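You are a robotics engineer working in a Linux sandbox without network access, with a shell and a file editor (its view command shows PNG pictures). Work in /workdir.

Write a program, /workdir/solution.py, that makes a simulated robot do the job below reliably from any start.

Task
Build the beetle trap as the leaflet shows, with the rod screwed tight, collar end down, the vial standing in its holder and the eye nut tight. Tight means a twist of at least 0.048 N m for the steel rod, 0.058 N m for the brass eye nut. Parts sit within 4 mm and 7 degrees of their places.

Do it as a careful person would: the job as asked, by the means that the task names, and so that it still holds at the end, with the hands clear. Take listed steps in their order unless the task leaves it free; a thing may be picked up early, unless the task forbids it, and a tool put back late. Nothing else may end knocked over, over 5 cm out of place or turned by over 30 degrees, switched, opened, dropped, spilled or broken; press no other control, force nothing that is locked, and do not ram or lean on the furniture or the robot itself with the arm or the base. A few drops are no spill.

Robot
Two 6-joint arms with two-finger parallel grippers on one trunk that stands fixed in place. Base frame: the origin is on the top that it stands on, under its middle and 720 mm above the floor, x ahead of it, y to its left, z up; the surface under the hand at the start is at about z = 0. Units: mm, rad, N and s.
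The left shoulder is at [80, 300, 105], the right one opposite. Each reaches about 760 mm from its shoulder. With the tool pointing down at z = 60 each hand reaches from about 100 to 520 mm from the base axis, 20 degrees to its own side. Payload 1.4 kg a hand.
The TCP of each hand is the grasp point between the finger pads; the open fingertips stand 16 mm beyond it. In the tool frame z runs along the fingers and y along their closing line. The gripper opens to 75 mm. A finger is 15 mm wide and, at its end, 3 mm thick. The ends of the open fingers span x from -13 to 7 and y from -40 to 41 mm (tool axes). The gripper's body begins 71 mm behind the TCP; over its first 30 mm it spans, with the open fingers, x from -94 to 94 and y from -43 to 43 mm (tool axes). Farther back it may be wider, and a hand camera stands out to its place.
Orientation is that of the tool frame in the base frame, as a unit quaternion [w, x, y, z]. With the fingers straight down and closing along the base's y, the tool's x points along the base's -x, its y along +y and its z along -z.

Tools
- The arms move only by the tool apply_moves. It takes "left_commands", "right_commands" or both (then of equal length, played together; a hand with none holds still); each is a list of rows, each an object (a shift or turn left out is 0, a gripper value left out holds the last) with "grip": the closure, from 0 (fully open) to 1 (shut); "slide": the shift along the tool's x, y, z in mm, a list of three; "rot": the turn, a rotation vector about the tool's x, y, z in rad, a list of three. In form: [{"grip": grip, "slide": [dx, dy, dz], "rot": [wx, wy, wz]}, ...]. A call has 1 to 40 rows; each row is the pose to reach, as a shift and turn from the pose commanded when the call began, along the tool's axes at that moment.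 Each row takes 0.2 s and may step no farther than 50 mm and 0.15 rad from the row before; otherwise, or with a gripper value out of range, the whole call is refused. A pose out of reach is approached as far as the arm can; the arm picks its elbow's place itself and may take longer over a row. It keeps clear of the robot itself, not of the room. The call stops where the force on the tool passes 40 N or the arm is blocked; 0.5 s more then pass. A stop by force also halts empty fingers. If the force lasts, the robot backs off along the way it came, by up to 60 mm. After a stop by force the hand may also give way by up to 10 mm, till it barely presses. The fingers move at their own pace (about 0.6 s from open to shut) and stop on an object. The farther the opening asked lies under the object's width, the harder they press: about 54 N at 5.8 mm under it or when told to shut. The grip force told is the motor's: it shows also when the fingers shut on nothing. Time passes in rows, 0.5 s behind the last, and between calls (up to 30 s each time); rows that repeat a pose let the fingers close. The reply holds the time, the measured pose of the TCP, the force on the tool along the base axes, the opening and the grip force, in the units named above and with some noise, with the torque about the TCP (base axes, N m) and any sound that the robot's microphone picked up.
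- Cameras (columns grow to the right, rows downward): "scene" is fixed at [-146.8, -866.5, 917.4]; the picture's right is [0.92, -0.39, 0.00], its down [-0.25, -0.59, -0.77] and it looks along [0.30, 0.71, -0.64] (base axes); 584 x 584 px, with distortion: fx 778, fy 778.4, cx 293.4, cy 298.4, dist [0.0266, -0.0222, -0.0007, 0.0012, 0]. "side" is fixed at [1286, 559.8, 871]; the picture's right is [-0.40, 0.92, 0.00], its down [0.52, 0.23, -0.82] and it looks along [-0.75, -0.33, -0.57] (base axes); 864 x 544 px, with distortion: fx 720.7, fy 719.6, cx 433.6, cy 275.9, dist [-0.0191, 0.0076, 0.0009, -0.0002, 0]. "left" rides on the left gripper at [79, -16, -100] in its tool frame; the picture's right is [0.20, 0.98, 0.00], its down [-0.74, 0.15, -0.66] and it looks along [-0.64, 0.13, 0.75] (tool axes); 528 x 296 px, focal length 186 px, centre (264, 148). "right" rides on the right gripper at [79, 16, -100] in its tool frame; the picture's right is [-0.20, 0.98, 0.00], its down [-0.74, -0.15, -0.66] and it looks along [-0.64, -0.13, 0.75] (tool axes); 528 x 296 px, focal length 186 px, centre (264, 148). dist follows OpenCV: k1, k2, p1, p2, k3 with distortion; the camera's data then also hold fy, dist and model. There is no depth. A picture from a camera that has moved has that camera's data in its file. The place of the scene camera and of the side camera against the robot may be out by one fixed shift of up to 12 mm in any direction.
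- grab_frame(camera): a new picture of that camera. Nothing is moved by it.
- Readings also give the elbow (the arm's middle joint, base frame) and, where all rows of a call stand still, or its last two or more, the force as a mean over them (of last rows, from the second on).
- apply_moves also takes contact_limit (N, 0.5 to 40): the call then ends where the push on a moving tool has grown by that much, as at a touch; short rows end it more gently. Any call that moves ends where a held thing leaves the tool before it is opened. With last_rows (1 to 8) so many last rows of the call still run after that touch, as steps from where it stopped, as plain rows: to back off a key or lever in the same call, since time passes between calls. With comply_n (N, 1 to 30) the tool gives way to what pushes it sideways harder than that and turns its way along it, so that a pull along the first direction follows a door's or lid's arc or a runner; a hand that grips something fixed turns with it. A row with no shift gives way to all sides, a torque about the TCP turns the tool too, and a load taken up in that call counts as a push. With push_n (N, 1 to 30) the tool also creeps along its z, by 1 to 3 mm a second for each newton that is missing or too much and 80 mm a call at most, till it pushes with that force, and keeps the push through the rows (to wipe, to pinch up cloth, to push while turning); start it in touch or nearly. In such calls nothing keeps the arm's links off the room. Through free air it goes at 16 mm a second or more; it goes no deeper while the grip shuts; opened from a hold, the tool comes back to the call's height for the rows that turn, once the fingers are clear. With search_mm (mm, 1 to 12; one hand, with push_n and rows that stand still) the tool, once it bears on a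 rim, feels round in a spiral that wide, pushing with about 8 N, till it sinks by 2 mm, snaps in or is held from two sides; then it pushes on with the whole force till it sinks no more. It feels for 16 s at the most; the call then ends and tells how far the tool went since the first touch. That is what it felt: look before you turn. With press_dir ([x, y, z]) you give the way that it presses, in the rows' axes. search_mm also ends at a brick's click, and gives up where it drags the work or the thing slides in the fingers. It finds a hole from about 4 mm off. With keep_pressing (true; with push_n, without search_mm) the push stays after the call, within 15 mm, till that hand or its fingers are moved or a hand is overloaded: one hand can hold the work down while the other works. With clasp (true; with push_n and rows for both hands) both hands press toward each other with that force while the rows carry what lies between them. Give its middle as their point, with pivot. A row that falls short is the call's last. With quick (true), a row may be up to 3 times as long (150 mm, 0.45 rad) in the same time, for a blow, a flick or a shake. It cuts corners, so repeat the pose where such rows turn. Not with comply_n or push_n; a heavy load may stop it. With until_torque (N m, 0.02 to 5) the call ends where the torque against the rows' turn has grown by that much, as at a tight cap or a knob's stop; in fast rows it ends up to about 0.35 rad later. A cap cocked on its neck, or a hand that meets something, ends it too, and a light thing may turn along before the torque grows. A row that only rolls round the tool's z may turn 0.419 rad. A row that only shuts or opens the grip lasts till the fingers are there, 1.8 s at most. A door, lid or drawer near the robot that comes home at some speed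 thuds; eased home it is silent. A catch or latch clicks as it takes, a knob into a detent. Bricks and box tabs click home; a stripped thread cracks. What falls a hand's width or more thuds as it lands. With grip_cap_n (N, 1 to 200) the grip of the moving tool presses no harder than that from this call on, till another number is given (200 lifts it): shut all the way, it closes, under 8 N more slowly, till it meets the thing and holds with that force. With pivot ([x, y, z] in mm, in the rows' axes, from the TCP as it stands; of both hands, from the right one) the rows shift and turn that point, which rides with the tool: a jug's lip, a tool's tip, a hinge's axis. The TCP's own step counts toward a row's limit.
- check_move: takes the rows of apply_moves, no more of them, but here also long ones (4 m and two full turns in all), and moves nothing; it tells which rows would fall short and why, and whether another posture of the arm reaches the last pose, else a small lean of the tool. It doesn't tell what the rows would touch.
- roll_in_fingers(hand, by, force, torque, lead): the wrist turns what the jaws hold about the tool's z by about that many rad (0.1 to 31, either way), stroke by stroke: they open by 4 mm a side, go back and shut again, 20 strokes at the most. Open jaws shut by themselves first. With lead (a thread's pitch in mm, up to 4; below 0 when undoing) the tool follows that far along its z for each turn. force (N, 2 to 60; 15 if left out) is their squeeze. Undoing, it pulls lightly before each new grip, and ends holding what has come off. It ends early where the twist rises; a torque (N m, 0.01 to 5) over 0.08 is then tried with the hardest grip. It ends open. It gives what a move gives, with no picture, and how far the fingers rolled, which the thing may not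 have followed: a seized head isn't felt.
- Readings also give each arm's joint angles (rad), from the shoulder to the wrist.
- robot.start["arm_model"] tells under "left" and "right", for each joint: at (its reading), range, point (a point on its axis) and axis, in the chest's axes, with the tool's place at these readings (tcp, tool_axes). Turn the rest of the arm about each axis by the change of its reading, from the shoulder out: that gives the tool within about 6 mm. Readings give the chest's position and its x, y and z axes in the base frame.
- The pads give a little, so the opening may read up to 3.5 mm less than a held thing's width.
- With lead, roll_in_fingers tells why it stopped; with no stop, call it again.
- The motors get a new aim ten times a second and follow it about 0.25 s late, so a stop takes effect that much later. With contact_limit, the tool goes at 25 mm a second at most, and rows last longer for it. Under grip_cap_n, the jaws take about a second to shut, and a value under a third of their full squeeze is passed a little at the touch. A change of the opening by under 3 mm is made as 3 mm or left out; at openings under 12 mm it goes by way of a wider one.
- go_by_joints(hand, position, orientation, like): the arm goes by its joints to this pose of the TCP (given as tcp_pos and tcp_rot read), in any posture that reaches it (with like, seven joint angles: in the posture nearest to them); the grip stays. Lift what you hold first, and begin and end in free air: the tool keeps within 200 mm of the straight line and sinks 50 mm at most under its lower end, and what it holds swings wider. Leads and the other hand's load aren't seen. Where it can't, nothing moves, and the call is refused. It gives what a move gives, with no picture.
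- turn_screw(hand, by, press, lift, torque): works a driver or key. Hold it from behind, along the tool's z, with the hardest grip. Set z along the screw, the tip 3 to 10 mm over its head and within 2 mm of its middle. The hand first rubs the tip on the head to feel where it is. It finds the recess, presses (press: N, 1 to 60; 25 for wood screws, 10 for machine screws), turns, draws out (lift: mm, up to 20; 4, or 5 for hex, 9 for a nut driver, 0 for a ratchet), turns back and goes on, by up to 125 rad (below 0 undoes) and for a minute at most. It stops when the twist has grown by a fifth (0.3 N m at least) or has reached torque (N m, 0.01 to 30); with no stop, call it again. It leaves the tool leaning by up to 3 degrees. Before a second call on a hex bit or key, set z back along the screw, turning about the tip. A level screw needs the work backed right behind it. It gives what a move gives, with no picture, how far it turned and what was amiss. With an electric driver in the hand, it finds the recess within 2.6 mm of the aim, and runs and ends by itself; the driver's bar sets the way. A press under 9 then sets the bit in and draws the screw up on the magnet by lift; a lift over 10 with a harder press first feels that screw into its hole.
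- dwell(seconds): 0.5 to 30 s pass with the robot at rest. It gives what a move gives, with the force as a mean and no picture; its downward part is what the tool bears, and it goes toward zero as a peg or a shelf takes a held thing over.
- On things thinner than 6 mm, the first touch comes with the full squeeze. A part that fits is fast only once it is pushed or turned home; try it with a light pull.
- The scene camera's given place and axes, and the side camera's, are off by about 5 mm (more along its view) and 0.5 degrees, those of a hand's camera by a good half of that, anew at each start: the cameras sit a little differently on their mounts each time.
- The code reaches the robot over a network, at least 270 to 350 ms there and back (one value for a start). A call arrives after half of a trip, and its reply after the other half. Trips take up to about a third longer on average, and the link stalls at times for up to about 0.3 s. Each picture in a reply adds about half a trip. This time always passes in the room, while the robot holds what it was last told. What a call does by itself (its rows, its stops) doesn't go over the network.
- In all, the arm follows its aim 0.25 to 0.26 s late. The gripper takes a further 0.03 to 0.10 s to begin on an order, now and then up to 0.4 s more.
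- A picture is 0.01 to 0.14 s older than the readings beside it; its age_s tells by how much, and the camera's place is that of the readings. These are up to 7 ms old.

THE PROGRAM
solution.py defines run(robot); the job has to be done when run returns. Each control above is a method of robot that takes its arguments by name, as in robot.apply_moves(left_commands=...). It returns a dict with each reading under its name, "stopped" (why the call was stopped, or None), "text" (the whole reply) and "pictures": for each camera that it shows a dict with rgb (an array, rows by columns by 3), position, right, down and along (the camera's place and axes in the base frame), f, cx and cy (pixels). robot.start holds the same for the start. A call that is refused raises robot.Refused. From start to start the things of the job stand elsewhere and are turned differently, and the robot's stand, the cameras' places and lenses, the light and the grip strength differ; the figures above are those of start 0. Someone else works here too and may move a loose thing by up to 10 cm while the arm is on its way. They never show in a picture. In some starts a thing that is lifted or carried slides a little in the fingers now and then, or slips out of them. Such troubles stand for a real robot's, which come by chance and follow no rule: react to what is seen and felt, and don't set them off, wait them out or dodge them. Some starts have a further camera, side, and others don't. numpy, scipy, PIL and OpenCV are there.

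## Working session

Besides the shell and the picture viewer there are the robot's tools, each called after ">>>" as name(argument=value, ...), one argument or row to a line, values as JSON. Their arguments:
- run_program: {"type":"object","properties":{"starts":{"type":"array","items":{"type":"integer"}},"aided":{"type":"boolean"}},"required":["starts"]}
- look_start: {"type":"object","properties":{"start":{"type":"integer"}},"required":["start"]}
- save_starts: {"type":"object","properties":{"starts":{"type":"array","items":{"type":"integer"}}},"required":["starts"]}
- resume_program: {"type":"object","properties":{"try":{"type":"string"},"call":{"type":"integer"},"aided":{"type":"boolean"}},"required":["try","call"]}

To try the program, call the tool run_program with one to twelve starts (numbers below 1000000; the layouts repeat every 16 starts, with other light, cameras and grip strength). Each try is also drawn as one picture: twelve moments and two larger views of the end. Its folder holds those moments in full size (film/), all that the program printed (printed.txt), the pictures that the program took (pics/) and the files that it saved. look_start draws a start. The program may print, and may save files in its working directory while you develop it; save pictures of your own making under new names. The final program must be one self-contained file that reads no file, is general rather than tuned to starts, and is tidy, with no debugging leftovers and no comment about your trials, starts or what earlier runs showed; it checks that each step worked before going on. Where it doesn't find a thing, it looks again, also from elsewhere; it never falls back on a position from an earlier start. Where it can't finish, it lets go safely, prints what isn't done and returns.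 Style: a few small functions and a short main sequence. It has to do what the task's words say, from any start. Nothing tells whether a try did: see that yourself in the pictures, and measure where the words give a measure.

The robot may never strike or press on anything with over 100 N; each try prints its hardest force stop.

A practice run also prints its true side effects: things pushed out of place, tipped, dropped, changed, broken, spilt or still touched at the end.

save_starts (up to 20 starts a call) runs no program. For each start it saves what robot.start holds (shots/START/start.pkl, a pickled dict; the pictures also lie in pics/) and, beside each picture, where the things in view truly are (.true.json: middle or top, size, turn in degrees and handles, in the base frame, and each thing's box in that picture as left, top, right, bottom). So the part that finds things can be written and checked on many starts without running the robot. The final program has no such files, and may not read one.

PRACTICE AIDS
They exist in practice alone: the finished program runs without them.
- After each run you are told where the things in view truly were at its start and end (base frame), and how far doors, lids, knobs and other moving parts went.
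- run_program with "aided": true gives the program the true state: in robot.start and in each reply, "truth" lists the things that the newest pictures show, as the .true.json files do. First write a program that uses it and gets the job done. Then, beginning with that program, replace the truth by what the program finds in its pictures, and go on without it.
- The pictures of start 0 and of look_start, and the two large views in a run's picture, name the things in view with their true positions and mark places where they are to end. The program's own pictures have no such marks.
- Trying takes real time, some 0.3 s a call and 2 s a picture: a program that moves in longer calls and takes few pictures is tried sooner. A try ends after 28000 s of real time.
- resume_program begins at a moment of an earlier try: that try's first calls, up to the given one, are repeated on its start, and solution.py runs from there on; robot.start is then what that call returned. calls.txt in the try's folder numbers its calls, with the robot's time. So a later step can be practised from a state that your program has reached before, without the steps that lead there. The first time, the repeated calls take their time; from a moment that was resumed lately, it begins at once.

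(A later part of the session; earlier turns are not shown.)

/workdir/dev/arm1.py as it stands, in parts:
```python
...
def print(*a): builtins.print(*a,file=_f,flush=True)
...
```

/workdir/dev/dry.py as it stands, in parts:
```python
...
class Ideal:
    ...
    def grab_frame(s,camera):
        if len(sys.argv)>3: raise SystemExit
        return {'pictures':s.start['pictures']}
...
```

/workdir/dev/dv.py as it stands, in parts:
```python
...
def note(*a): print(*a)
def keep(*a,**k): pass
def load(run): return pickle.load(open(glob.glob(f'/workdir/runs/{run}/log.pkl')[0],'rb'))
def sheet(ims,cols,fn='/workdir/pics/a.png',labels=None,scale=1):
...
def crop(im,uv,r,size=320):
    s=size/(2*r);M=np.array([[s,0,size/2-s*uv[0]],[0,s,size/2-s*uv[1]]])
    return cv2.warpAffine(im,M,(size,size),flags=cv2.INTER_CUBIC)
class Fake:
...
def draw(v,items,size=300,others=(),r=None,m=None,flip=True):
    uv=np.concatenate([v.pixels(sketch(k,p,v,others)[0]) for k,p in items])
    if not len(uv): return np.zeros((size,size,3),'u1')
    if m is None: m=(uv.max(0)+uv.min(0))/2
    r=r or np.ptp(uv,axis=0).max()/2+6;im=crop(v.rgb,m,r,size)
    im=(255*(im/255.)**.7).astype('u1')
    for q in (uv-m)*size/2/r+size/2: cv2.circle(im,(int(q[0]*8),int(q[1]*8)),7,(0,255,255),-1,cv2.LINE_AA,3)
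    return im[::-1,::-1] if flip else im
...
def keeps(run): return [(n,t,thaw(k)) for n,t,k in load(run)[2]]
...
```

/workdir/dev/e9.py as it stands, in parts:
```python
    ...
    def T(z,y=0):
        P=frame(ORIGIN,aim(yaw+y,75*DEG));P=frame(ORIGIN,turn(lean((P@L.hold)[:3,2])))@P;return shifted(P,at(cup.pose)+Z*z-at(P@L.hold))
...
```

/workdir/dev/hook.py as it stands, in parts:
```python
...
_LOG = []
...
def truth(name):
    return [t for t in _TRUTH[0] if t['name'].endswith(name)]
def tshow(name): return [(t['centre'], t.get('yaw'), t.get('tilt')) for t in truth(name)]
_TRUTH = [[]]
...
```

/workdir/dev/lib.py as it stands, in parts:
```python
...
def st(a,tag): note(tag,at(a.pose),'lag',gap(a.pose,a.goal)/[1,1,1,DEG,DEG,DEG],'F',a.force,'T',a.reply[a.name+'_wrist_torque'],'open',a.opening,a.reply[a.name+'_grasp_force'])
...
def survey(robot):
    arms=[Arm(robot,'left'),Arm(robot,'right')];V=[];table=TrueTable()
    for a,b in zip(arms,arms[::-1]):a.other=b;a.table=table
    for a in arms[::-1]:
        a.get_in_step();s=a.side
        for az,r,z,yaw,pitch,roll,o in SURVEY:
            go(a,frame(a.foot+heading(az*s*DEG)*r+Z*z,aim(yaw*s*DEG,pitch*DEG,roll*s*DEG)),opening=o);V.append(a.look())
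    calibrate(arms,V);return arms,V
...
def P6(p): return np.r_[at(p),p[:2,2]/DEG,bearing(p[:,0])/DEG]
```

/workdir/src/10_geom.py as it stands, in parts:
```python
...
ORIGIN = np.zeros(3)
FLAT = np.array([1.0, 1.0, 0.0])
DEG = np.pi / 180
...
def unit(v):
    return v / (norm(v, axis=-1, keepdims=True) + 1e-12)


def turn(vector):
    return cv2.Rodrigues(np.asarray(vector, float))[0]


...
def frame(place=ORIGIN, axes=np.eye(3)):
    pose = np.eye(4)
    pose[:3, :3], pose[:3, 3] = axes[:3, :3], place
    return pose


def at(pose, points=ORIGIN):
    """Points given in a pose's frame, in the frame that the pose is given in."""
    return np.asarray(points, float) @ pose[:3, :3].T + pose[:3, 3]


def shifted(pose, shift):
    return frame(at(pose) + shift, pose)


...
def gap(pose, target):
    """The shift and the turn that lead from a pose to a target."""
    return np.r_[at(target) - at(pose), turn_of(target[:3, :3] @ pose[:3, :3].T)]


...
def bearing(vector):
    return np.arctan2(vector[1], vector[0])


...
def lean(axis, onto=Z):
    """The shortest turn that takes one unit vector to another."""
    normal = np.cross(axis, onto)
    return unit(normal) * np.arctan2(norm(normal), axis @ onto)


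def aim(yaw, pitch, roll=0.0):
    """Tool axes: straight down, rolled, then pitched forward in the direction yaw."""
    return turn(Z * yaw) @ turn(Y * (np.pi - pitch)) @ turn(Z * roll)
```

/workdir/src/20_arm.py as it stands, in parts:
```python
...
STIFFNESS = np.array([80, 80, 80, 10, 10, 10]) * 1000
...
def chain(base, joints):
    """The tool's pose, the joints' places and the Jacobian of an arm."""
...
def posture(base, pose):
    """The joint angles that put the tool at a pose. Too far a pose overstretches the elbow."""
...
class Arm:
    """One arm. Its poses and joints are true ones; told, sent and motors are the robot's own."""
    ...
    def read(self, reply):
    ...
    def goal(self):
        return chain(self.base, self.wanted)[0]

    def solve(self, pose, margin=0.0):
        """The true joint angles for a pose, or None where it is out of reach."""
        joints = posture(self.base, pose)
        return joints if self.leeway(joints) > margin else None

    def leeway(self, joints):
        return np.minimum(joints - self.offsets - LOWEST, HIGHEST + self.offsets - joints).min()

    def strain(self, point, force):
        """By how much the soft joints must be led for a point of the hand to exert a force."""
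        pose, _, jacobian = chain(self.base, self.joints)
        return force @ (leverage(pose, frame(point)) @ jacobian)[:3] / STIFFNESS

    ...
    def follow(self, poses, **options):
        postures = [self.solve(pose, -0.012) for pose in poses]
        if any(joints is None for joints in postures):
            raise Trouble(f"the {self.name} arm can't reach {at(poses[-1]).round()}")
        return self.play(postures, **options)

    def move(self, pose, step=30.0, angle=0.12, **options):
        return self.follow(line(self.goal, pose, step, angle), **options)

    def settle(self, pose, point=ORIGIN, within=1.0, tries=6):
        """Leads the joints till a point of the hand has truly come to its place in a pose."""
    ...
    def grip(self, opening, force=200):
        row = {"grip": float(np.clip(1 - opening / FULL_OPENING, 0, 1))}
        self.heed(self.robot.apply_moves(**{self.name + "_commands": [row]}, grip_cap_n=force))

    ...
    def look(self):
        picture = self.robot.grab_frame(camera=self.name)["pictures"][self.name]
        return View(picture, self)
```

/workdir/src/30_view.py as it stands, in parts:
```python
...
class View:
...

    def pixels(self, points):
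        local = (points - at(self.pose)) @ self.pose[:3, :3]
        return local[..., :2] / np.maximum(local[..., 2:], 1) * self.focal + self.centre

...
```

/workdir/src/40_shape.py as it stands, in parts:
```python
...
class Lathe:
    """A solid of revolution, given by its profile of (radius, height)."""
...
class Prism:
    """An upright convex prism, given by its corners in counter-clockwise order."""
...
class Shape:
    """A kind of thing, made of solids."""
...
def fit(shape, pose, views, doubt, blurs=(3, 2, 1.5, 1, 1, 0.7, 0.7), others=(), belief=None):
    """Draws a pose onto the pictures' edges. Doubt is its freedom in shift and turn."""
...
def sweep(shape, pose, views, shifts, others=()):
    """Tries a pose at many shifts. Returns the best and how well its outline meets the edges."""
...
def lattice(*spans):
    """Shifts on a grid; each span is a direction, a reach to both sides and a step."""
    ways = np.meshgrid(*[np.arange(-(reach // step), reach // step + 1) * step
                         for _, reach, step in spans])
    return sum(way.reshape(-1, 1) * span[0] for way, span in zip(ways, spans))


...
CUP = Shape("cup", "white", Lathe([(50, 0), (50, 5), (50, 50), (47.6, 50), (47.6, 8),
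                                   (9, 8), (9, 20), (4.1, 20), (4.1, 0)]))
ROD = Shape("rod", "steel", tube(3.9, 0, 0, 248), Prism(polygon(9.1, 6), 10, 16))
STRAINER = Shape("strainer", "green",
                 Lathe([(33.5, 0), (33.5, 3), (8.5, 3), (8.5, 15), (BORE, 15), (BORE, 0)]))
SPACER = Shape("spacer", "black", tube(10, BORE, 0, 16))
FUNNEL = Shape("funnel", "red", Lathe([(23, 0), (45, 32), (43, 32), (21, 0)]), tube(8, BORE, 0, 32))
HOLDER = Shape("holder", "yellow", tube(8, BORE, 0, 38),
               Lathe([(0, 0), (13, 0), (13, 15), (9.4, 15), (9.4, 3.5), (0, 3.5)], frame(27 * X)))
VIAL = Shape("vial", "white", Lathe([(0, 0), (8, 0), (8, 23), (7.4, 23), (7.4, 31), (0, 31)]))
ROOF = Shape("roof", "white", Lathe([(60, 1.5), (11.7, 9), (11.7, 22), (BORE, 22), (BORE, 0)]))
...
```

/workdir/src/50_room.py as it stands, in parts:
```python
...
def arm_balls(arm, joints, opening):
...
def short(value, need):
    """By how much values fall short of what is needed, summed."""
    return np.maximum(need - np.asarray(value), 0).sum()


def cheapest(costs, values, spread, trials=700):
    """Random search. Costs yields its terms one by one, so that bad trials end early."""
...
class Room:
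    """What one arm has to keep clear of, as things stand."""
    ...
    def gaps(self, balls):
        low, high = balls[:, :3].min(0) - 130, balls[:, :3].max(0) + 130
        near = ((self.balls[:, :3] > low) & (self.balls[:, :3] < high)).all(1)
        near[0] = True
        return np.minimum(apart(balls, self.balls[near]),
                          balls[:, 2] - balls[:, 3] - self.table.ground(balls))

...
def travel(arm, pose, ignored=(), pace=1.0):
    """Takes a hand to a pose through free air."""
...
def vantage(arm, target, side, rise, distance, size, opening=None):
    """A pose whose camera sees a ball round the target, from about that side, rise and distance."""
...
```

>>> resume_program(
  try="013_start1",
  call=81,
  aided=true,
)

```text
start 1: the program ran to its end; ended at 165 s after 21 calls; force stops 0; side effects: trap rod is still touched; picture: runs/014_start1/film.png
truly, at the start (base frame, mm): white collecting cup middle [360.0, 29.0, 25.0], turned 40.0 degrees; green strainer middle [123.0, -45.0, 8.0], turned 21.0 degrees; black spacer middle [243.0, -95.0, 8.0], turned -92.0 degrees; red funnel middle [194.0, 405.0, 16.0], turned -119.0 degrees; black spacer middle [374.0, -77.0, 8.0], turned -56.0 degrees; red funnel middle [365.0, 252.0, 24.0], turned -90.0 degrees; black spacer middle [223.0, -345.0, 16.0], turned 66.0 degrees; red funnel middle [448.0, 393.0, 21.0], turned -102.0 degrees; yellow lure holder middle [526.0, -397.0, 19.0], turned -46.0 degrees; brown lure vial middle [261.0, -379.0, 16.0], turned 85.0 degrees; white rain roof middle [427.0, -278.0, 19.0], turned 179.0 degrees; steel rod middle [367.0, 171.0, 24.0], turned -90.0 degrees; brass eye nut middle [486.0, -37.0, 9.0], turned 161.0 degrees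; funnel board middle [365.0, 260.0, 15.0], turned -90.0 degrees; roof board middle [365.0, -230.0, 15.0], turned -90.0 degrees; beetle trap leaflet middle [616.0, 15.0, 133.0], turned -90.0 degrees
truly, at the end (base frame, mm): white collecting cup middle [359.0, 30.0, 25.0], turned 39.0 degrees; green strainer middle [123.0, -45.0, 8.0], turned 21.0 degrees; black spacer middle [243.0, -95.0, 8.0], turned -92.0 degrees; red funnel middle [194.0, 405.0, 16.0], turned -119.0 degrees; black spacer middle [374.0, -77.0, 8.0], turned -56.0 degrees; red funnel middle [365.0, 252.0, 24.0], turned -90.0 degrees; black spacer middle [223.0, -345.0, 16.0], turned 66.0 degrees; red funnel middle [448.0, 393.0, 21.0], turned -102.0 degrees; yellow lure holder middle [526.0, -397.0, 19.0], turned -46.0 degrees; brown lure vial middle [261.0, -379.0, 16.0], turned 85.0 degrees; white rain roof middle [427.0, -278.0, 19.0], turned 179.0 degrees; steel rod middle [359.0, 30.0, 137.0], turned -148.0 degrees; brass eye nut middle [486.0, -37.0, 9.0], turned 161.0 degrees; roof board middle [365.0, -230.0, 15.0], turned -90.0 degrees; beetle trap leaflet middle [616.0, 15.0, 133.0], turned -90.0 degrees; funnel board middle [365.0, 260.0, 15.0], turned -90.0 degrees
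```

```bash
cd /workdir && tail -11 runs/014_start1/out.txt
```

```text
[80] obs rod [([360.0, 28.0, 150.0], -147.0, 1)] cup [([360.0, 29.0, 25.0], 40.0, 0)]
[87] settled 5 [ 0.36 -0.04 -0.46] [ 0.03 -0.09 -0.  ] [ 10.76   4.31  -8.39 -21.12 -10.02  -3.78]
[88] near read [   0.36   -0.04   22.54    0.09    0.03 -117.37] seen [   0.62    1.12   21.82    0.24   -0.23 -116.72] 0.7 [-0.28 -1.05  1.27] [([360.0, 30.0, 145.0], -147.0, 0)] [([360.0, 29.0, 25.0], 40.0, 0)] [-0.1 -1.6 -0.3]
[90] down read [   0.19    1.08   21.86    0.17   -0.01 -117.29] seen [   0.6     1.93   21.01    0.18   -0.16 -116.9 ] 0.69 [-0.41 -1.18  1.29] [([360.0, 30.0, 144.0], -147.0, 0)] [([360.0, 29.0, 25.0], 40.0, 0)] [ 0.1 -0.3  0. ]
[92] down read [   0.55    0.76   20.96    0.03    0.11 -117.29] seen [   0.79    1.45   20.43    0.19   -0.09 -116.98] 0.72 [-0.36 -1.04  1.29] [([360.0, 30.0, 144.0], -147.0, 0)] [([360.0, 29.0, 25.0], 40.0, 0)] [-0.7 -0.7  0.7]
[94] down read [   0.64   -0.13   20.66   -0.04    0.33 -117.35] seen [   0.94    0.91   20.02    0.15    0.09 -116.81] 0.7 [-0.41 -1.09  1.26] [([360.0, 30.0, 143.0], -147.0, 0)] [([360.0, 29.0, 25.0], 40.0, 0)] [ 1.2 -0.7  2.5]
[96] press read [  -0.42    0.85   16.89    0.36    0.05 -117.5 ] seen [  -0.02    1.08   16.62    0.42   -0.08 -116.9 ] 0.64 [-0.46 -1.08  1.22] [([360.0, 30.0, 140.0], -147.0, 0)] [([360.0, 29.0, 25.0], 40.0, 0)] [ 0.4 -0.2 -0.8]
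[98] press read [  -0.82    1.45   15.1     0.38    0.   -117.47] seen [   0.01    1.38   15.04    0.36   -0.02 -117.2 ] 0.67 [-0.41 -1.    1.24] [([360.0, 30.0, 139.0], -147.0, 0)] [([360.0, 29.0, 25.0], 40.0, 0)] [-3.7  4.9 -2.4]
[100] press read [  -2.14    1.69   13.42    0.65   -0.15 -117.68] seen [   0.26    1.54   12.41   -0.07   -0.16 -116.85] 0.65 [-0.09 -1.4   0.95] [([359.0, 30.0, 137.0], -148.0, 0)] [([359.0, 30.0, 25.0], 39.0, 0)] [-1.2 -1.   4.5]
[102] press read [  -2.36    2.06   13.32    0.68   -0.22 -117.61] seen [  -1.12    1.97   13.27    0.43   -0.28 -124.3 ] 0.24 [-0.04 -1.35  1.04] [([359.0, 30.0, 137.0], -148.0, 0)] [([359.0, 30.0, 25.0], 39.0, 0)] [ 2.2 -2.   1.8]
[102] real 48 cpu 10
```

```bash
cd /workdir && cp dev/e9.py dev/e10.py; cat >> dev/e10.py <<'E'
    def yaws(a,b): return np.linspace(a,b,int(abs(a-b)/6)+2)[1:]*DEG
    def see(tag):
        v=R.look();keep(tag,v=v);cup.pose=fit(CUP,cup.pose,[v],[4,4,1,.003,.003,1],others=[(ROD,shifted(cup.pose,Z*12))])[0];note(tag,tshow('rod'),tshow('cup'),at(cup.pose))
    L.lead*=0;see('start');note(truth('rod'))
    L.follow([T(13,y) for y in yaws(0,50)]);see('back')
    L.follow([T(13,y) for y in yaws(50,-45)]);see('fwd')
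    L.grip(14);see('released')
    def P(y,z=135): return frame(at(cup.pose)+Z*z,aim(yaw+y,72*DEG))
    for n in range(12):
        L.follow([P(y) for y in yaws(-45,50)],opening=24);L.grip(0,20)
        if L.opening<3:return
        tq=[]
        for a,b in((50,18),(18,-14),(-14,-45)):
            L.follow([P(y) for y in yaws(a,b)]);tq+=[L.reply['left_wrist_torque'][2]]
        L.grip(24);see(f'stroke {tq}')
E
./mk e10.py 014_start1 102 && ./py dev/dry.py | tail -1
```

```text
[109] released [([359.0, 30.0, 137.0], -148.0, 0)] [([359.0, 30.0, 25.0], 39.0, 0)] [361.58  26.59   0.89]
```

>>> resume_program(
  try="014_start1",
  call=102,
  aided=true,
)

```text
start 1: the program ran to its end; ended at 354 s after 91 calls; force stops 0; side effects: none; picture: runs/015_start1/film.png
truly, at the start (base frame, mm): white collecting cup middle [360.0, 29.0, 25.0], turned 40.0 degrees; green strainer middle [123.0, -45.0, 8.0], turned 21.0 degrees; black spacer middle [243.0, -95.0, 8.0], turned -92.0 degrees; red funnel middle [194.0, 405.0, 16.0], turned -119.0 degrees; black spacer middle [374.0, -77.0, 8.0], turned -56.0 degrees; red funnel middle [365.0, 252.0, 24.0], turned -90.0 degrees; black spacer middle [223.0, -345.0, 16.0], turned 66.0 degrees; red funnel middle [448.0, 393.0, 21.0], turned -102.0 degrees; yellow lure holder middle [526.0, -397.0, 19.0], turned -46.0 degrees; brown lure vial middle [261.0, -379.0, 16.0], turned 85.0 degrees; white rain roof middle [427.0, -278.0, 19.0], turned 179.0 degrees; steel rod middle [367.0, 171.0, 24.0], turned -90.0 degrees; brass eye nut middle [486.0, -37.0, 9.0], turned 161.0 degrees; funnel board middle [365.0, 260.0, 15.0], turned -90.0 degrees; roof board middle [365.0, -230.0, 15.0], turned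 -90.0 degrees; beetle trap leaflet middle [616.0, 15.0, 133.0], turned -90.0 degrees
truly, at the end (base frame, mm): white collecting cup middle [355.0, 36.0, 25.0], turned 1.0 degrees; green strainer middle [123.0, -45.0, 8.0], turned 21.0 degrees; black spacer middle [243.0, -95.0, 8.0], turned -92.0 degrees; red funnel middle [194.0, 405.0, 16.0], turned -119.0 degrees; black spacer middle [374.0, -77.0, 8.0], turned -56.0 degrees; red funnel middle [365.0, 252.0, 24.0], turned -90.0 degrees; black spacer middle [223.0, -345.0, 16.0], turned 66.0 degrees; red funnel middle [448.0, 393.0, 21.0], turned -102.0 degrees; yellow lure holder middle [526.0, -397.0, 19.0], turned -46.0 degrees; brown lure vial middle [261.0, -379.0, 16.0], turned 85.0 degrees; white rain roof middle [427.0, -278.0, 19.0], turned 179.0 degrees; steel rod middle [355.0, 36.0, 133.0], turned 174.0 degrees; brass eye nut middle [486.0, -37.0, 9.0], turned 161.0 degrees; roof board middle [365.0, -230.0, 15.0], turned -90.0 degrees; beetle trap leaflet middle [616.0, 15.0, 133.0], turned -90.0 degrees; funnel board middle [365.0, 260.0, 15.0], turned -90.0 degrees
```

```bash
cd /workdir && tail -21 runs/015_start1/out.txt
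```

```text
[98] press read [  -0.82    1.45   15.1     0.38    0.   -117.47] seen [   0.01    1.38   15.04    0.36   -0.02 -117.2 ] 0.67 [-0.41 -1.    1.24] [([360.0, 30.0, 139.0], -147.0, 0)] [([360.0, 29.0, 25.0], 40.0, 0)] [-3.7  4.9 -2.4]
[100] press read [  -2.14    1.69   13.42    0.65   -0.15 -117.68] seen [   0.26    1.54   12.41   -0.07   -0.16 -116.85] 0.65 [-0.09 -1.4   0.95] [([359.0, 30.0, 137.0], -148.0, 0)] [([359.0, 30.0, 25.0], 39.0, 0)] [-1.2 -1.   4.5]
[102] press read [  -2.36    2.06   13.32    0.68   -0.22 -117.61] seen [  -1.12    1.97   13.27    0.43   -0.28 -124.3 ] 0.24 [-0.04 -1.35  1.04] [([359.0, 30.0, 137.0], -148.0, 0)] [([359.0, 30.0, 25.0], 39.0, 0)] [ 2.2 -2.   1.8]
[103] start [([359.0, 30.0, 137.0], -148.0, 0)] [([359.0, 30.0, 25.0], 39.0, 0)] [359.12  29.75  -0.03]
[103] [{'name': 'steel rod', 'centre': [359.0, 30.0, 137.0], 'size': [18.0, 18.0, 248.0], 'yaw': -148.0, 'tilt': 0, 'foot_top_z': [13.0, 261.0]}]
[105] back [([358.0, 33.0, 137.0], -104.0, 0)] [([358.0, 33.0, 25.0], 81.0, 0)] [359.69  30.09  -0.37]
[107] fwd [([360.0, 31.0, 137.0], 163.0, 1)] [([361.0, 32.0, 26.0], 74.0, 1)] [361.13  31.55   0.05]
[109] released [([361.0, 32.0, 136.0], 163.0, 0)] [([361.0, 32.0, 25.0], 74.0, 0)] [360.88  32.43  -0.37]
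[116] stroke [0.09, 0.1, 0.06] [([361.0, 31.0, 136.0], 70.0, 0)] [([361.0, 31.0, 25.0], 71.0, 0)] [361.4   31.53  -0.54]
[123] stroke [0.11, 0.18, 0.19] [([361.0, 31.0, 136.0], -22.0, 0)] [([361.0, 31.0, 25.0], 70.0, 0)] [361.27  31.43  -0.47]
[130] stroke [0.14, 0.12, 0.18] [([363.0, 30.0, 135.0], -115.0, 0)] [([363.0, 30.0, 25.0], 67.0, 0)] [363.3   34.53  -2.85]
[137] stroke [0.19, 0.09, 0.14] [([356.0, 32.0, 135.0], 149.0, 0)] [([356.0, 32.0, 25.0], 55.0, 0)] [361.64  33.81  -2.88]
[144] stroke [0.09, 0.21, -0.02] [([356.0, 37.0, 135.0], 53.0, 0)] [([356.0, 37.0, 25.0], 44.0, 0)] [360.06  36.01  -2.21]
[151] stroke [0.15, 0.17, 0.11] [([356.0, 38.0, 134.0], -42.0, 0)] [([356.0, 38.0, 25.0], 42.0, 0)] [359.55  36.45  -1.43]
[158] stroke [0.17, 0.14, 0.1] [([357.0, 40.0, 134.0], -137.0, 0)] [([357.0, 40.0, 25.0], 38.0, 0)] [359.57  35.69  -0.06]
[165] stroke [0.11, 0.01, 0.11] [([360.0, 37.0, 134.0], 129.0, 0)] [([360.0, 37.0, 25.0], 32.0, 0)] [360.99  37.08  -0.4 ]
[172] stroke [0.17, 0.13, 0.08] [([361.0, 37.0, 134.0], 41.0, 0)] [([361.0, 37.0, 25.0], 30.0, 0)] [361.46  36.92  -0.43]
[179] stroke [0.17, 0.18, 0.06] [([360.0, 37.0, 133.0], -51.0, 0)] [([360.0, 37.0, 25.0], 30.0, 0)] [361.76  37.5   -0.9 ]
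[186] stroke [0.13, 0.11, 0.17] [([360.0, 38.0, 133.0], -141.0, 0)] [([360.0, 38.0, 25.0], 28.0, 0)] [360.65  37.3   -0.51]
[193] stroke [0.14, 0.24, 0.14] [([355.0, 36.0, 133.0], 174.0, 0)] [([355.0, 36.0, 25.0], 1.0, 0)] [360.71  39.63  -3.58]
[193] real 238 cpu 11
```

```bash
cd /workdir && cp dev/e10.py dev/e11.py; cat >> dev/e11.py <<'E'
    def see(tag):
        v=R.look();keep(tag,v=v);p=frame(at(cup.pose)*FLAT);p=sweep(CUP,p,[v],lattice((X,14,1),(Y,14,1)))[0]
        cup.pose,s=fit(CUP,p,[v],[4,4,1,.003,.003,1],others=[(ROD,shifted(p,Z*10))]);note(tag,tshow('rod'),tshow('cup'),'rel',(truth('rod')[0]['yaw']-truth('cup')[0]['yaw'])%360,at(cup.pose),round(s,2))
    see('again')
    for g,f in((0,0),(0,0),(200,0),(200,4),(200,8),(200,8),(12,0)):
        L.follow([P(y,120) for y in yaws(-45,45)],opening=24)
        if g:L.grip(0,g)
        tq=[];lag=[]
        for a in range(45,-45,-10):
            L.lead=L.strain(at(L.pose),-Z*f)
            if a==45 and f: L.lead/=2;L.follow([P(a*DEG,120)]);L.lead*=2
            L.follow([P(y,120) for y in yaws(a,a-10)]+[P((a-10)*DEG,120)]);tq+=[[L.reply['left_wrist_torque'][2],*L.force,at(L.pose)[2]]]
            J=chain(L.base,L.joints)[2];lag+=[np.linalg.solve(J.T,(L.wanted+L.lead-L.joints)*STIFFNESS)/[1,1,1,1000,1000,1000]]
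        if f:
            for k in(.5,0):L.lead*=k;L.follow([P(-45*DEG,120)])
        L.grip(24);see(f'g{g} f{f} T,F,z {np.mean(tq,0).round(3).tolist()} sd {np.std(tq,0)[0]:.2f} lagwrench {np.mean(lag,0).round(3).tolist()} sd {np.std(lag,0)[5]:.2f}\n   ')
E
./mk e11.py 015_start1 193 && ./py dev/dry.py | tail -1
```

```text
    [([355.0, 36.0, 133.0], 174.0, 0)] [([355.0, 36.0, 25.0], 1.0, 0)] rel 173.0 [363.38  25.7   -0.19] 0.16
```

>>> resume_program(
  try="015_start1",
  call=193,
  aided=true,
)

```text
start 1: the program ran to its end; ended at 518 s after 99 calls; force stops 0; side effects: none; picture: runs/016_start1/film.png
truly, at the start (base frame, mm): white collecting cup middle [360.0, 29.0, 25.0], turned 40.0 degrees; green strainer middle [123.0, -45.0, 8.0], turned 21.0 degrees; black spacer middle [243.0, -95.0, 8.0], turned -92.0 degrees; red funnel middle [194.0, 405.0, 16.0], turned -119.0 degrees; black spacer middle [374.0, -77.0, 8.0], turned -56.0 degrees; red funnel middle [365.0, 252.0, 24.0], turned -90.0 degrees; black spacer middle [223.0, -345.0, 16.0], turned 66.0 degrees; red funnel middle [448.0, 393.0, 21.0], turned -102.0 degrees; yellow lure holder middle [526.0, -397.0, 19.0], turned -46.0 degrees; brown lure vial middle [261.0, -379.0, 16.0], turned 85.0 degrees; white rain roof middle [427.0, -278.0, 19.0], turned 179.0 degrees; steel rod middle [367.0, 171.0, 24.0], turned -90.0 degrees; brass eye nut middle [486.0, -37.0, 9.0], turned 161.0 degrees; funnel board middle [365.0, 260.0, 15.0], turned -90.0 degrees; roof board middle [365.0, -230.0, 15.0], turned -90.0 degrees; beetle trap leaflet middle [616.0, 15.0, 133.0], turned -90.0 degrees
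truly, at the end (base frame, mm): white collecting cup middle [347.0, 27.0, 25.0], turned -164.0 degrees; green strainer middle [123.0, -45.0, 8.0], turned 21.0 degrees; black spacer middle [243.0, -95.0, 8.0], turned -92.0 degrees; red funnel middle [194.0, 405.0, 16.0], turned -119.0 degrees; black spacer middle [374.0, -77.0, 8.0], turned -56.0 degrees; red funnel middle [365.0, 252.0, 24.0], turned -90.0 degrees; black spacer middle [223.0, -345.0, 16.0], turned 66.0 degrees; red funnel middle [448.0, 393.0, 21.0], turned -102.0 degrees; yellow lure holder middle [526.0, -397.0, 19.0], turned -46.0 degrees; brown lure vial middle [261.0, -379.0, 16.0], turned 85.0 degrees; white rain roof middle [427.0, -278.0, 19.0], turned 179.0 degrees; steel rod middle [347.0, 27.0, 133.0], turned 9.0 degrees; brass eye nut middle [486.0, -37.0, 9.0], turned 161.0 degrees; roof board middle [365.0, -230.0, 15.0], turned -90.0 degrees; beetle trap leaflet middle [616.0, 15.0, 133.0], turned -90.0 degrees; funnel board middle [365.0, 260.0, 15.0], turned -90.0 degrees
```

```bash
cd /workdir && tail -18 runs/016_start1/out.txt
```

```text
[186] stroke [0.13, 0.11, 0.17] [([360.0, 38.0, 133.0], -141.0, 0)] [([360.0, 38.0, 25.0], 28.0, 0)] [360.65  37.3   -0.51]
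[193] stroke [0.14, 0.24, 0.14] [([355.0, 36.0, 133.0], 174.0, 0)] [([355.0, 36.0, 25.0], 1.0, 0)] [360.71  39.63  -3.58]
[194] again [([355.0, 36.0, 133.0], 174.0, 0)] [([355.0, 36.0, 25.0], 1.0, 0)] rel 173.0 [355.58  35.46  -0.24] 0.65
[206] g0 f0 T,F,z [0.022, -0.356, -0.7, -0.644, 119.719] sd 0.05 lagwrench [6.194, -0.52, 0.879, 0.402, 0.858, -0.844] sd 0.61
    [([355.0, 36.0, 133.0], 174.0, 0)] [([355.0, 36.0, 25.0], 1.0, 0)] rel 173.0 [355.39  35.29  -0.26] 0.64
[218] g0 f0 T,F,z [0.046, -0.978, -0.133, -0.378, 119.517] sd 0.06 lagwrench [5.534, 0.071, 1.457, 0.55, 0.809, -0.948] sd 0.79
    [([355.0, 36.0, 133.0], 174.0, 0)] [([355.0, 36.0, 25.0], 1.0, 0)] rel 173.0 [355.39  35.33  -0.23] 0.63
[231] g200 f0 T,F,z [0.13, -0.689, -1.5, -0.078, 120.088] sd 0.05 lagwrench [4.755, -0.14, 1.215, 0.447, 0.735, -0.698] sd 0.57
    [([351.0, 32.0, 133.0], 93.0, 0)] [([351.0, 32.0, 25.0], -80.0, 0)] rel 173.0 [351.03  31.76  -0.23] 0.63
[247] g200 f4 T,F,z [0.107, 0.322, -1.511, 2.889, 118.997] sd 0.06 lagwrench [4.441, 0.288, -2.512, 0.459, 0.684, -0.819] sd 0.58
    [([349.0, 30.0, 133.0], 82.0, 0)] [([349.0, 30.0, 25.0], -91.0, 0)] rel 173.0 [349.33  29.27  -0.32] 0.62
[263] g200 f8 T,F,z [0.128, 0.022, -1.656, 7.122, 118.268] sd 0.07 lagwrench [3.826, 0.692, -6.32, 0.368, 0.668, -0.769] sd 0.46
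    [([350.0, 30.0, 133.0], 79.0, 0)] [([350.0, 30.0, 25.0], -94.0, 0)] rel 173.0 [350.13  29.12  -0.3 ] 0.62
[279] g200 f8 T,F,z [0.111, -0.111, -1.144, 6.778, 117.612] sd 0.05 lagwrench [3.307, 0.537, -6.243, 0.314, 0.641, -0.565] sd 0.33
    [([349.0, 29.0, 133.0], 74.0, 0)] [([349.0, 29.0, 25.0], -98.0, 0)] rel 172.0 [348.98  28.18  -0.22] 0.63
[292] g12 f0 T,F,z [0.09, -0.244, -1.067, -0.278, 119.578] sd 0.05 lagwrench [3.431, 0.655, 1.511, 0.383, 0.603, -0.692] sd 0.35
    [([347.0, 27.0, 133.0], 9.0, 0)] [([347.0, 27.0, 25.0], -164.0, 0)] rel 173.0 [347.66  26.5   -0.17] 0.62
[292] real 165 cpu 11
```

```bash
cd /workdir && cat > dev/drift.py <<'E'
from dv import *
start,L,K=load(sys.argv[1]);h=sys.argv[2];a=Arm(Fake(start),h);sent=a.told
for n,(m,k,d) in enumerate(L,1):
    if 'left_tcp_pos' not in d:continue
    a.read(d)
    if m=='go_by_joints' and k['hand']==h: w,x,y,z=k['orientation'];sent=frame(k['position'],Rotation.from_quat([x,y,z,w]).as_matrix())
    elif h+'_commands' in k: r=k[h+'_commands'][-1];sent=sent@frame(r.get('slide',ORIGIN),turn(r.get('rot',ORIGIN)))
    else: continue
    if d['stopped']:sent=a.told
    if int(sys.argv[3])<=n<=int(sys.argv[4]):print(n,m[:5],gap(a.told,sent)/[1,1,1,DEG,DEG,DEG],posture(frame(a.foot),sent),a.opening,d[h+'_grasp_force'],d['stopped'] or '')
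E
./py dev/drift.py 016_start1 left 101 292 | awk 'NR<14||NR%9==0'
```

```text
101 apply [ -1.01   4.18 -13.81   1.99   2.32   0.36] [-0.73 -0.26  0.94 -0.38  0.01 -0.05] 6.8 47.5 
104 apply [ 0.78 -1.48 -1.58 -0.06  0.29  0.27] [-1.11  0.04  0.56  0.07  1.17 -0.69] 6.8 46.5 
106 apply [ 1.3  -1.49 -2.12  0.29  0.22 -0.33] [-0.39 -0.    0.65 -0.12 -1.06  0.44] 6.8 47.2 
108 apply [ 1.7  -1.19 -2.32  0.39  0.31 -0.23] [-0.39 -0.    0.65 -0.12 -1.06  0.44] 13.6 0.1 
110 apply [ 1.36 -2.12  0.52 -0.25 -0.06  0.14] [-1.08  0.06  0.53  0.15  1.11 -0.75] 23.6 0.0 
111 apply [ 0.86 -0.32 -0.68  0.03  0.09  0.1 ] [-1.08  0.06  0.53  0.15  1.11 -0.75] 6.8 38.2 
112 apply [ 1.03 -0.33 -0.46  0.18  0.25 -0.71] [-0.9  -0.19  0.88 -0.35  0.47 -0.21] 6.8 38.5 
113 apply [ 0.95 -2.24 -0.18  0.28  0.17 -0.89] [-0.6  -0.21  0.9  -0.38 -0.35  0.08] 6.8 38.5 
114 apply [ 0.22 -0.71 -0.63  0.04  0.22 -0.55] [-0.4   0.01  0.62 -0.02 -1.02  0.52] 6.8 38.6 
115 apply [ 1.02 -0.61 -0.43 -0.13  0.31 -0.44] [-0.4   0.01  0.62 -0.02 -1.02  0.52] 23.6 0.1 
117 apply [ 1.97 -3.03 -0.43  0.25 -0.06  0.26] [-1.08  0.06  0.53  0.15  1.11 -0.75] 23.6 0.2 
118 apply [ 1.47 -0.03 -1.83  0.31  0.26  0.34] [-1.08  0.06  0.53  0.15  1.11 -0.75] 6.8 38.9 
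119 apply [ 0.74 -0.34 -1.52  0.34  0.33 -0.47] [-0.9  -0.19  0.87 -0.36  0.47 -0.21] 6.8 38.1 
125 apply [ 2.64  0.27 -1.15  0.24 -0.13  0.45] [-1.08  0.06  0.53  0.15  1.11 -0.75] 6.8 39.5 
135 apply [ 5.95  0.99 -0.09  0.1  -0.44  0.18] [-0.39  0.02  0.62 -0.02 -1.02  0.53] 6.8 30.2 
146 apply [ 0.75 -1.27 -2.08  0.07  0.2  -0.12] [-1.08  0.05  0.55  0.14  1.11 -0.75] 6.4 28.3 
156 apply [ 1.9  -1.56  0.79  0.15 -0.14 -0.49] [-0.39  0.    0.63 -0.01 -1.02  0.53] 6.4 44.6 
167 apply [ 1.69 -0.46 -2.17  0.11  0.19  0.1 ] [-1.07  0.04  0.55  0.14  1.11 -0.74] 6.8 26.0 
177 apply [ 1.41 -1.37 -1.43  0.16  0.19 -0.7 ] [-0.39  0.01  0.62  0.   -1.03  0.54] 6.4 36.9 
188 apply [ 1.85  0.16 -0.79  0.19  0.17 -0.07] [-1.07  0.04  0.55  0.14  1.11 -0.74] 6.8 27.8 
199 apply [ 1.85  0.29 -0.25 -0.08 -0.04 -0.09] [-0.79 -0.22  0.98 -0.46  0.15 -0.09] 23.6 0.1 
209 apply [ 0.74  0.65  1.45 -0.2  -0.07 -0.21] [-0.97 -0.15  0.89 -0.37  0.64 -0.29] 23.6 0.1 
219 apply [ 1.71 -0.69  0.04 -0.13  0.38  0.33] [-1.08  0.01  0.67 -0.05  1.04 -0.63] 23.6 0.0 
228 apply [ 0.7   0.69 -0.19  0.11 -0.05 -0.39] [-0.45 -0.07  0.81 -0.28 -0.83  0.32] 6.8 52.4 
238 apply [-11.36   8.17 -31.44   4.93   4.83  -1.17] [-0.81 -0.21  1.   -0.38  0.16 -0.1 ] 6.4 51.8 
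248 apply [ 0.4  -0.9  -0.47  0.14  0.17  0.36] [-1.1   0.02  0.65 -0.01  1.06 -0.66] 23.6 0.0 
257 apply [-27.31  18.16 -56.44   7.41  11.28  -0.32] [-0.54 -0.11  0.95 -0.24 -0.57  0.18] 6.4 52.1 
267 apply [-13.11  11.19 -41.14   7.26   6.77  -2.93] [-1.06 -0.03  0.82 -0.14  0.82 -0.45] 6.4 51.8 
276 apply [ -8.48   6.44 -21.58   2.8    4.59   0.7 ] [-0.43  0.02  0.72 -0.05 -0.98  0.49] 6.4 52.1 
286 apply [-0.7  -0.05  0.19  0.27 -0.02 -0.69] [-0.73 -0.22  0.98 -0.47 -0.08 -0.02] 6.4 41.2 
```

```bash
cd /workdir && cat >> dev/lib.py <<'E'
def skip(robot,arms):
    """fast-forward over the rest of the replay"""
    for m,k,d in robot._old[len(_LOG):]:
        _LOG.append((m,k,d))
        if 'left_tcp_pos' not in d:continue
        for a in arms:
            a.read(d);h=a.name
            if m=='go_by_joints' and k['hand']==h: w,x,y,z=k['orientation'];a.sent=frame(k['position'],Rotation.from_quat([x,y,z,w]).as_matrix());a.in_step=True
            elif h+'_commands' in k: r=k[h+'_commands'][-1];a.sent=a.sent@frame(r.get('slide',ORIGIN),turn(r.get('rot',ORIGIN)))
            if d['stopped']:a.sent=a.told;a.in_step=False
    _TRUTH[0]=[d['truth'] for m,k,d in _LOG if d.get('truth')][-1]
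E
python3 - <<'E'
s=open('src/30_view.py').read()
s=s.replace('''    def pixels(self, points):''','''    def shift(self, way):
        self.tool, self.pose = shifted(self.tool, way), shifted(self.pose, way)

    def pixels(self, points):''')
open('src/30_view.py','w').write(s)
s=open('src/40_shape.py').read()
s=s.replace('''STRAINER = Shape''','''ROD_TOP = Shape("rod's top", "steel", Lathe([(3.9, 205), (3.9, 228), (3.9, 248), (0, 248), (0, 205)]))
FINGER = Shape("finger", "black", Prism([(7, -72), (5, 16.5), (-6, 15), (-88, -50), (-88, -72)],
                                        -2, 2, frame(ORIGIN, turn(X * np.pi / 2))))
STRAINER = Shape''')
open('src/40_shape.py','w').write(s)
E
cat > src/70_hand.py <<'E'
# ---------------------------------------------------------------- handling

PINCH = np.array([-1.0, 0, 8])
GRIPS = {STRAINER: (14.5, 17), SPACER: (13.5, 20), FUNNEL: (26, 16), HOLDER: (31, 16),
         VIAL: (28, 16), ROOF: (20.5, 23.4)}


def pinching(point, axes):
    return frame(point - axes[:3, :3] @ PINCH, axes)


def fingers(arm):
    return [(FINGER, arm.pose @ frame(sign * Y * (arm.opening / 2 + 2.5))) for sign in (1, -1)]


def plan_grasp(arm, part, seat):
    height, width = GRIPS[part.shape]
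    room = Room(arm, [part], width + 16)

    def pose_of(yaw, pitch):
        return pinching(at(part.pose, height * Z), turn(-lean(part.pose[:3, 2])) @ aim(yaw, pitch))

    def costs(yaw, pitch):
        yield abs(pitch - 40 * DEG) * 5
        above = pinching(seat + (height + 20) * Z, aim(bearing(seat - arm.foot), pitch))
        grasp = pose_of(yaw, pitch)
        for pose in (above, shifted(grasp, 45 * Z), grasp):
            joints = posture(arm.base, pose)
            yield 300 * short(arm.leeway(joints), 0.04) + abs(joints[4:]).sum() / 4
        balls = arm_balls(arm, joints, room.opening)[:-3]
        yield short((room.gaps(balls) - np.minimum(balls[:, 3] - 1, 12)).min(), 0)

    values, cost = cheapest(costs, [bearing(part.middle - arm.foot), 0.6], [0.8, 0.15], 400)
    note('grasp', part.shape.name, arm.name, values / DEG, cost)  #D
    return pose_of(*values), cost


def anchor(view, shape, pose, others):
    """Shifts a picture's camera so that a thing of known pose is where the picture shows it."""
    sight = unit(at(pose, shape.middle) - at(view.pose))
    across = unit(np.cross(sight, Z))
    shifts = lattice((across, 6, 0.5), (np.cross(across, sight), 4, 0.5))
    seen = sweep(shape, pose, [view], shifts, others)[0]
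    seen, score = fit(shape, seen, [view], [1, 1, 1, 0.004, 0.004, 0.01], (1.5, 1, 0.7, 0.7), others)
    view.shift(at(pose, shape.height * Z) - at(seen, shape.height * Z))
    note('anchor', at(pose, shape.height * Z) - at(seen, shape.height * Z), round(score, 2))  #D
    return score
E
cat > dev/e12.py <<'E'
def pick(arm,part,seat):
    h,w=GRIPS[part.shape];g,c=plan_grasp(arm,part,seat);arm.grip(w+16)
    travel(arm,shifted(g,Z*45));v=arm.look();old=part.pose
    part.pose,s=fit(part.shape,part.pose,[v],[3,3,.7,.02,.02,.1]);keep('pick',v=[v],items=[(part.shape.name,part.pose)]);note('refit',at(part.pose)-at(old),s)
    g=shifted(g,at(part.pose,Z*h)-at(old,Z*h))
    arm.settle(shifted(g,Z*14),PINCH,1.5);arm.settle(g,PINCH,1.2);arm.grip(0,25);st(arm,'gripped')
    arm.load,arm.hold=part,inv(arm.pose)@part.pose;arm.hold[1,3]-=at(arm.hold,Z*h)[1]
    arm.move(shifted(g,Z*50),12)
def measure(arm,rod):
    part=arm.load;V=[arm.look(),arm.other.look()];p=arm.pose@arm.hold
    for v in V:anchor(v,ROD_TOP,rod.pose,[(part.shape,p)]+fingers(arm))
    q,s=fit(part.shape,p,V,[2,2,2,.03,.03,.05],others=[(ROD,rod.pose)]+fingers(arm));arm.hold=inv(arm.pose)@q
    top=at(rod.pose,Z*248);keep('measure',v=V,items=[(part.shape.name,q),(ROD_TOP.name,rod.pose)],f=[x for _,x in fingers(arm)])
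    note('read',P6(shifted(p,-top)),'seen',P6(shifted(q,-top)),round(s,2),tshow(part.shape.name),tshow('rod'))
def run(robot):
    (L,R),V=survey(robot);skip(robot,(L,R));cup,rod,strainer=L.table.parts[:3]
    cup.pose=frame([347.5,26.7,0]);rod.pose=shifted(cup.pose,Z*9.3);top=at(rod.pose,Z*248)
    L.move(L.goal@frame(-Z*60))
    travel(L,vantage(L,top,.5,.1,150,30))
    A=R;pick(A,strainer,top);yaw=bearing(top-A.foot)
    def T(z):
        P=frame(ORIGIN,aim(yaw,40*DEG));P=frame(ORIGIN,turn(lean((P@A.hold)[:3,2])))@P;return shifted(P,top+Z*z-at(P@A.hold))
    travel(A,T(22));travel(L,vantage(L,top,.5,.1,130,30));A.settle(T(7),at(A.hold),1.5);measure(A,rod)
    A.settle(T(3),at(A.hold),.6,10);measure(A,rod)
    A.settle(T(3),at(A.hold),.6,10)
    for z in(-1,-5,-10,-15):
        A.move(T(z),2);note(z,at(A.pose@A.hold)-top,A.force)
    keep('on',v=[L.look(),R.look()]);note(tshow('strainer'),tshow('rod'))
    if (at(A.pose@A.hold)-top)[2]<-8:
        A.grip(35);robot.dwell(seconds=1);robot.grab_frame(camera='scene');note(tshow('strainer'),tshow('rod'))
E
cat >> dev/dv.py <<'E'
ALL={k.name:k for k in globals().values() if isinstance(k,Shape)}
def shown(run,tags,first=0,last=9999,size=260,cols=6,r=None,both=True):
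    I=[];lab=[]
    for n,t,k in keeps(run):
        if t in tags.split(',') and first<=n<=last:
            it=[(ALL[a],p) for a,p in k['items']];oth=it+[(FINGER,p) for p in k.get('f',[])]
            for v in k['v']:
                m=v.pixels(at(it[0][1],it[0][0].middle*(it[0][0] is not ROD)));rr=r or min(np.ptp(v.pixels(at(it[0][1],it[0][0].skin)),axis=0).max()/2+18,40 if it[0][0] is ROD else 200)
                if both:I+=[(255*(crop(v.rgb,m,rr,size)/255.)**.7).astype('u1')[::-1,::-1]];lab+=['']
                I+=[draw(v,it,size,oth,rr,m)];lab+=[f'{n} {t}']
    sheet(I,min(cols,len(I)),labels=lab)
E
./mk e12.py 016_start1 292 && ./py dev/dry.py | tail -22
```

```text
[297] refit [ 0.34 -0.15  0.15] 0.08513902085763776
[298] settled 0 [-0.35  0.9   0.37] [-0.03  0.12  0.25] [0. 0. 0. 0. 0. 0.]
[299] settled 0 [-0.21  0.88  0.37] [-0.03  0.13  0.24] [0. 0. 0. 0. 0. 0.]
[300] gripped [121.69 -50.01  20.99] lag [ 0.25 -0.89 -0.37 -0.04  0.13  0.24] F [-1.   0.1  0.6] T [0.0, 0.0, 0.01] open 0.0 0.0
[301] route 24 3
[302] vantage 0.4 [ 28.15   5.37 133.76 -29.4   60.01 -63.48] 22.072662944518093
[302] route 24 4
[305] settled 1 [-0.42  0.19  0.22] [-0.    0.04  0.02] [-4.69  2.14  0.03 -0.39  5.34 -3.68]
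[307] anchor [-1.06 -1.5  -3.18] 0.08
[307] anchor [ 0.37  2.96 -2.58] 0.22
[307] read [-0.42  0.19  7.22 -0.04 -0.   -5.73] seen [-0.7  -0.17  7.69 -1.2  -0.93 -5.74] 0.13 [([123.0, -45.0, 8.0], 21.0, 0)] [([347.0, 27.0, 133.0], 9.0, 0)]
[308] settled 0 [-0.36  0.14  0.22] [ 0.02  0.06 -0.03] [-4.69  2.14  0.03 -0.39  5.34 -3.68]
[310] anchor [ 0.05  0.01 -0.06] 0.08
[310] anchor [-1.44 -4.86 -0.59] 0.1
[310] read [-0.36  0.14  3.22 -0.06  0.02 -5.69] seen [-0.93 -0.1   3.18  0.76 -1.85 -5.68] 0.12 [([123.0, -45.0, 8.0], 21.0, 0)] [([347.0, 27.0, 133.0], 9.0, 0)]
[312] settled 1 [ 0.12 -0.15  0.05] [-0.01 -0.01  0.04] [-2.71  2.47  0.15 -0.58  4.98 -4.73]
[313] -1 [ 0.12 -0.16 -0.95] [-1.   0.1  0.6]
[314] -5 [ 0.13 -0.17 -4.95] [-1.   0.1  0.6]
[315] -10 [ 0.14 -0.18 -9.95] [-1.   0.1  0.6]
[316] -15 [  0.15  -0.2  -14.96] [-1.   0.1  0.6]
[318] [([123.0, -45.0, 8.0], 21.0, 0)] [([347.0, 27.0, 133.0], 9.0, 0)]
[321] [([123.0, -45.0, 8.0], 21.0, 0)] [([347.0, 27.0, 133.0], 9.0, 0)]
```

>>> resume_program(
  try="016_start1",
  call=292,
  aided=true,
)

```text
start 1: the program ran to its end; ended at 594 s after 49 calls; force stops 0; side effects: none; picture: runs/017_start1/film.png
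truly, at the start (base frame, mm): white collecting cup middle [360.0, 29.0, 25.0], turned 40.0 degrees; green strainer middle [123.0, -45.0, 8.0], turned 21.0 degrees; black spacer middle [243.0, -95.0, 8.0], turned -92.0 degrees; red funnel middle [194.0, 405.0, 16.0], turned -119.0 degrees; black spacer middle [374.0, -77.0, 8.0], turned -56.0 degrees; red funnel middle [365.0, 252.0, 24.0], turned -90.0 degrees; black spacer middle [223.0, -345.0, 16.0], turned 66.0 degrees; red funnel middle [448.0, 393.0, 21.0], turned -102.0 degrees; yellow lure holder middle [526.0, -397.0, 19.0], turned -46.0 degrees; brown lure vial middle [261.0, -379.0, 16.0], turned 85.0 degrees; white rain roof middle [427.0, -278.0, 19.0], turned 179.0 degrees; steel rod middle [367.0, 171.0, 24.0], turned -90.0 degrees; brass eye nut middle [486.0, -37.0, 9.0], turned 161.0 degrees; funnel board middle [365.0, 260.0, 15.0], turned -90.0 degrees; roof board middle [365.0, -230.0, 15.0], turned -90.0 degrees; beetle trap leaflet middle [616.0, 15.0, 133.0], turned -90.0 degrees
truly, at the end (base frame, mm): white collecting cup middle [347.0, 27.0, 25.0], turned -164.0 degrees; green strainer middle [123.0, -45.0, 8.0], turned 21.0 degrees; black spacer middle [243.0, -95.0, 8.0], turned -92.0 degrees; red funnel middle [194.0, 405.0, 16.0], turned -119.0 degrees; black spacer middle [374.0, -77.0, 8.0], turned -56.0 degrees; red funnel middle [365.0, 252.0, 24.0], turned -90.0 degrees; black spacer middle [223.0, -345.0, 16.0], turned 66.0 degrees; red funnel middle [448.0, 393.0, 21.0], turned -102.0 degrees; yellow lure holder middle [526.0, -397.0, 19.0], turned -46.0 degrees; brown lure vial middle [261.0, -379.0, 16.0], turned 85.0 degrees; white rain roof middle [427.0, -278.0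, 19.0], turned 179.0 degrees; steel rod middle [347.0, 27.0, 133.0], turned 9.0 degrees; brass eye nut middle [486.0, -37.0, 9.0], turned 161.0 degrees; funnel board middle [365.0, 260.0, 15.0], turned -90.0 degrees; beetle trap leaflet middle [616.0, 15.0, 133.0], turned -90.0 degrees; roof board middle [365.0, -230.0, 15.0], turned -90.0 degrees
```

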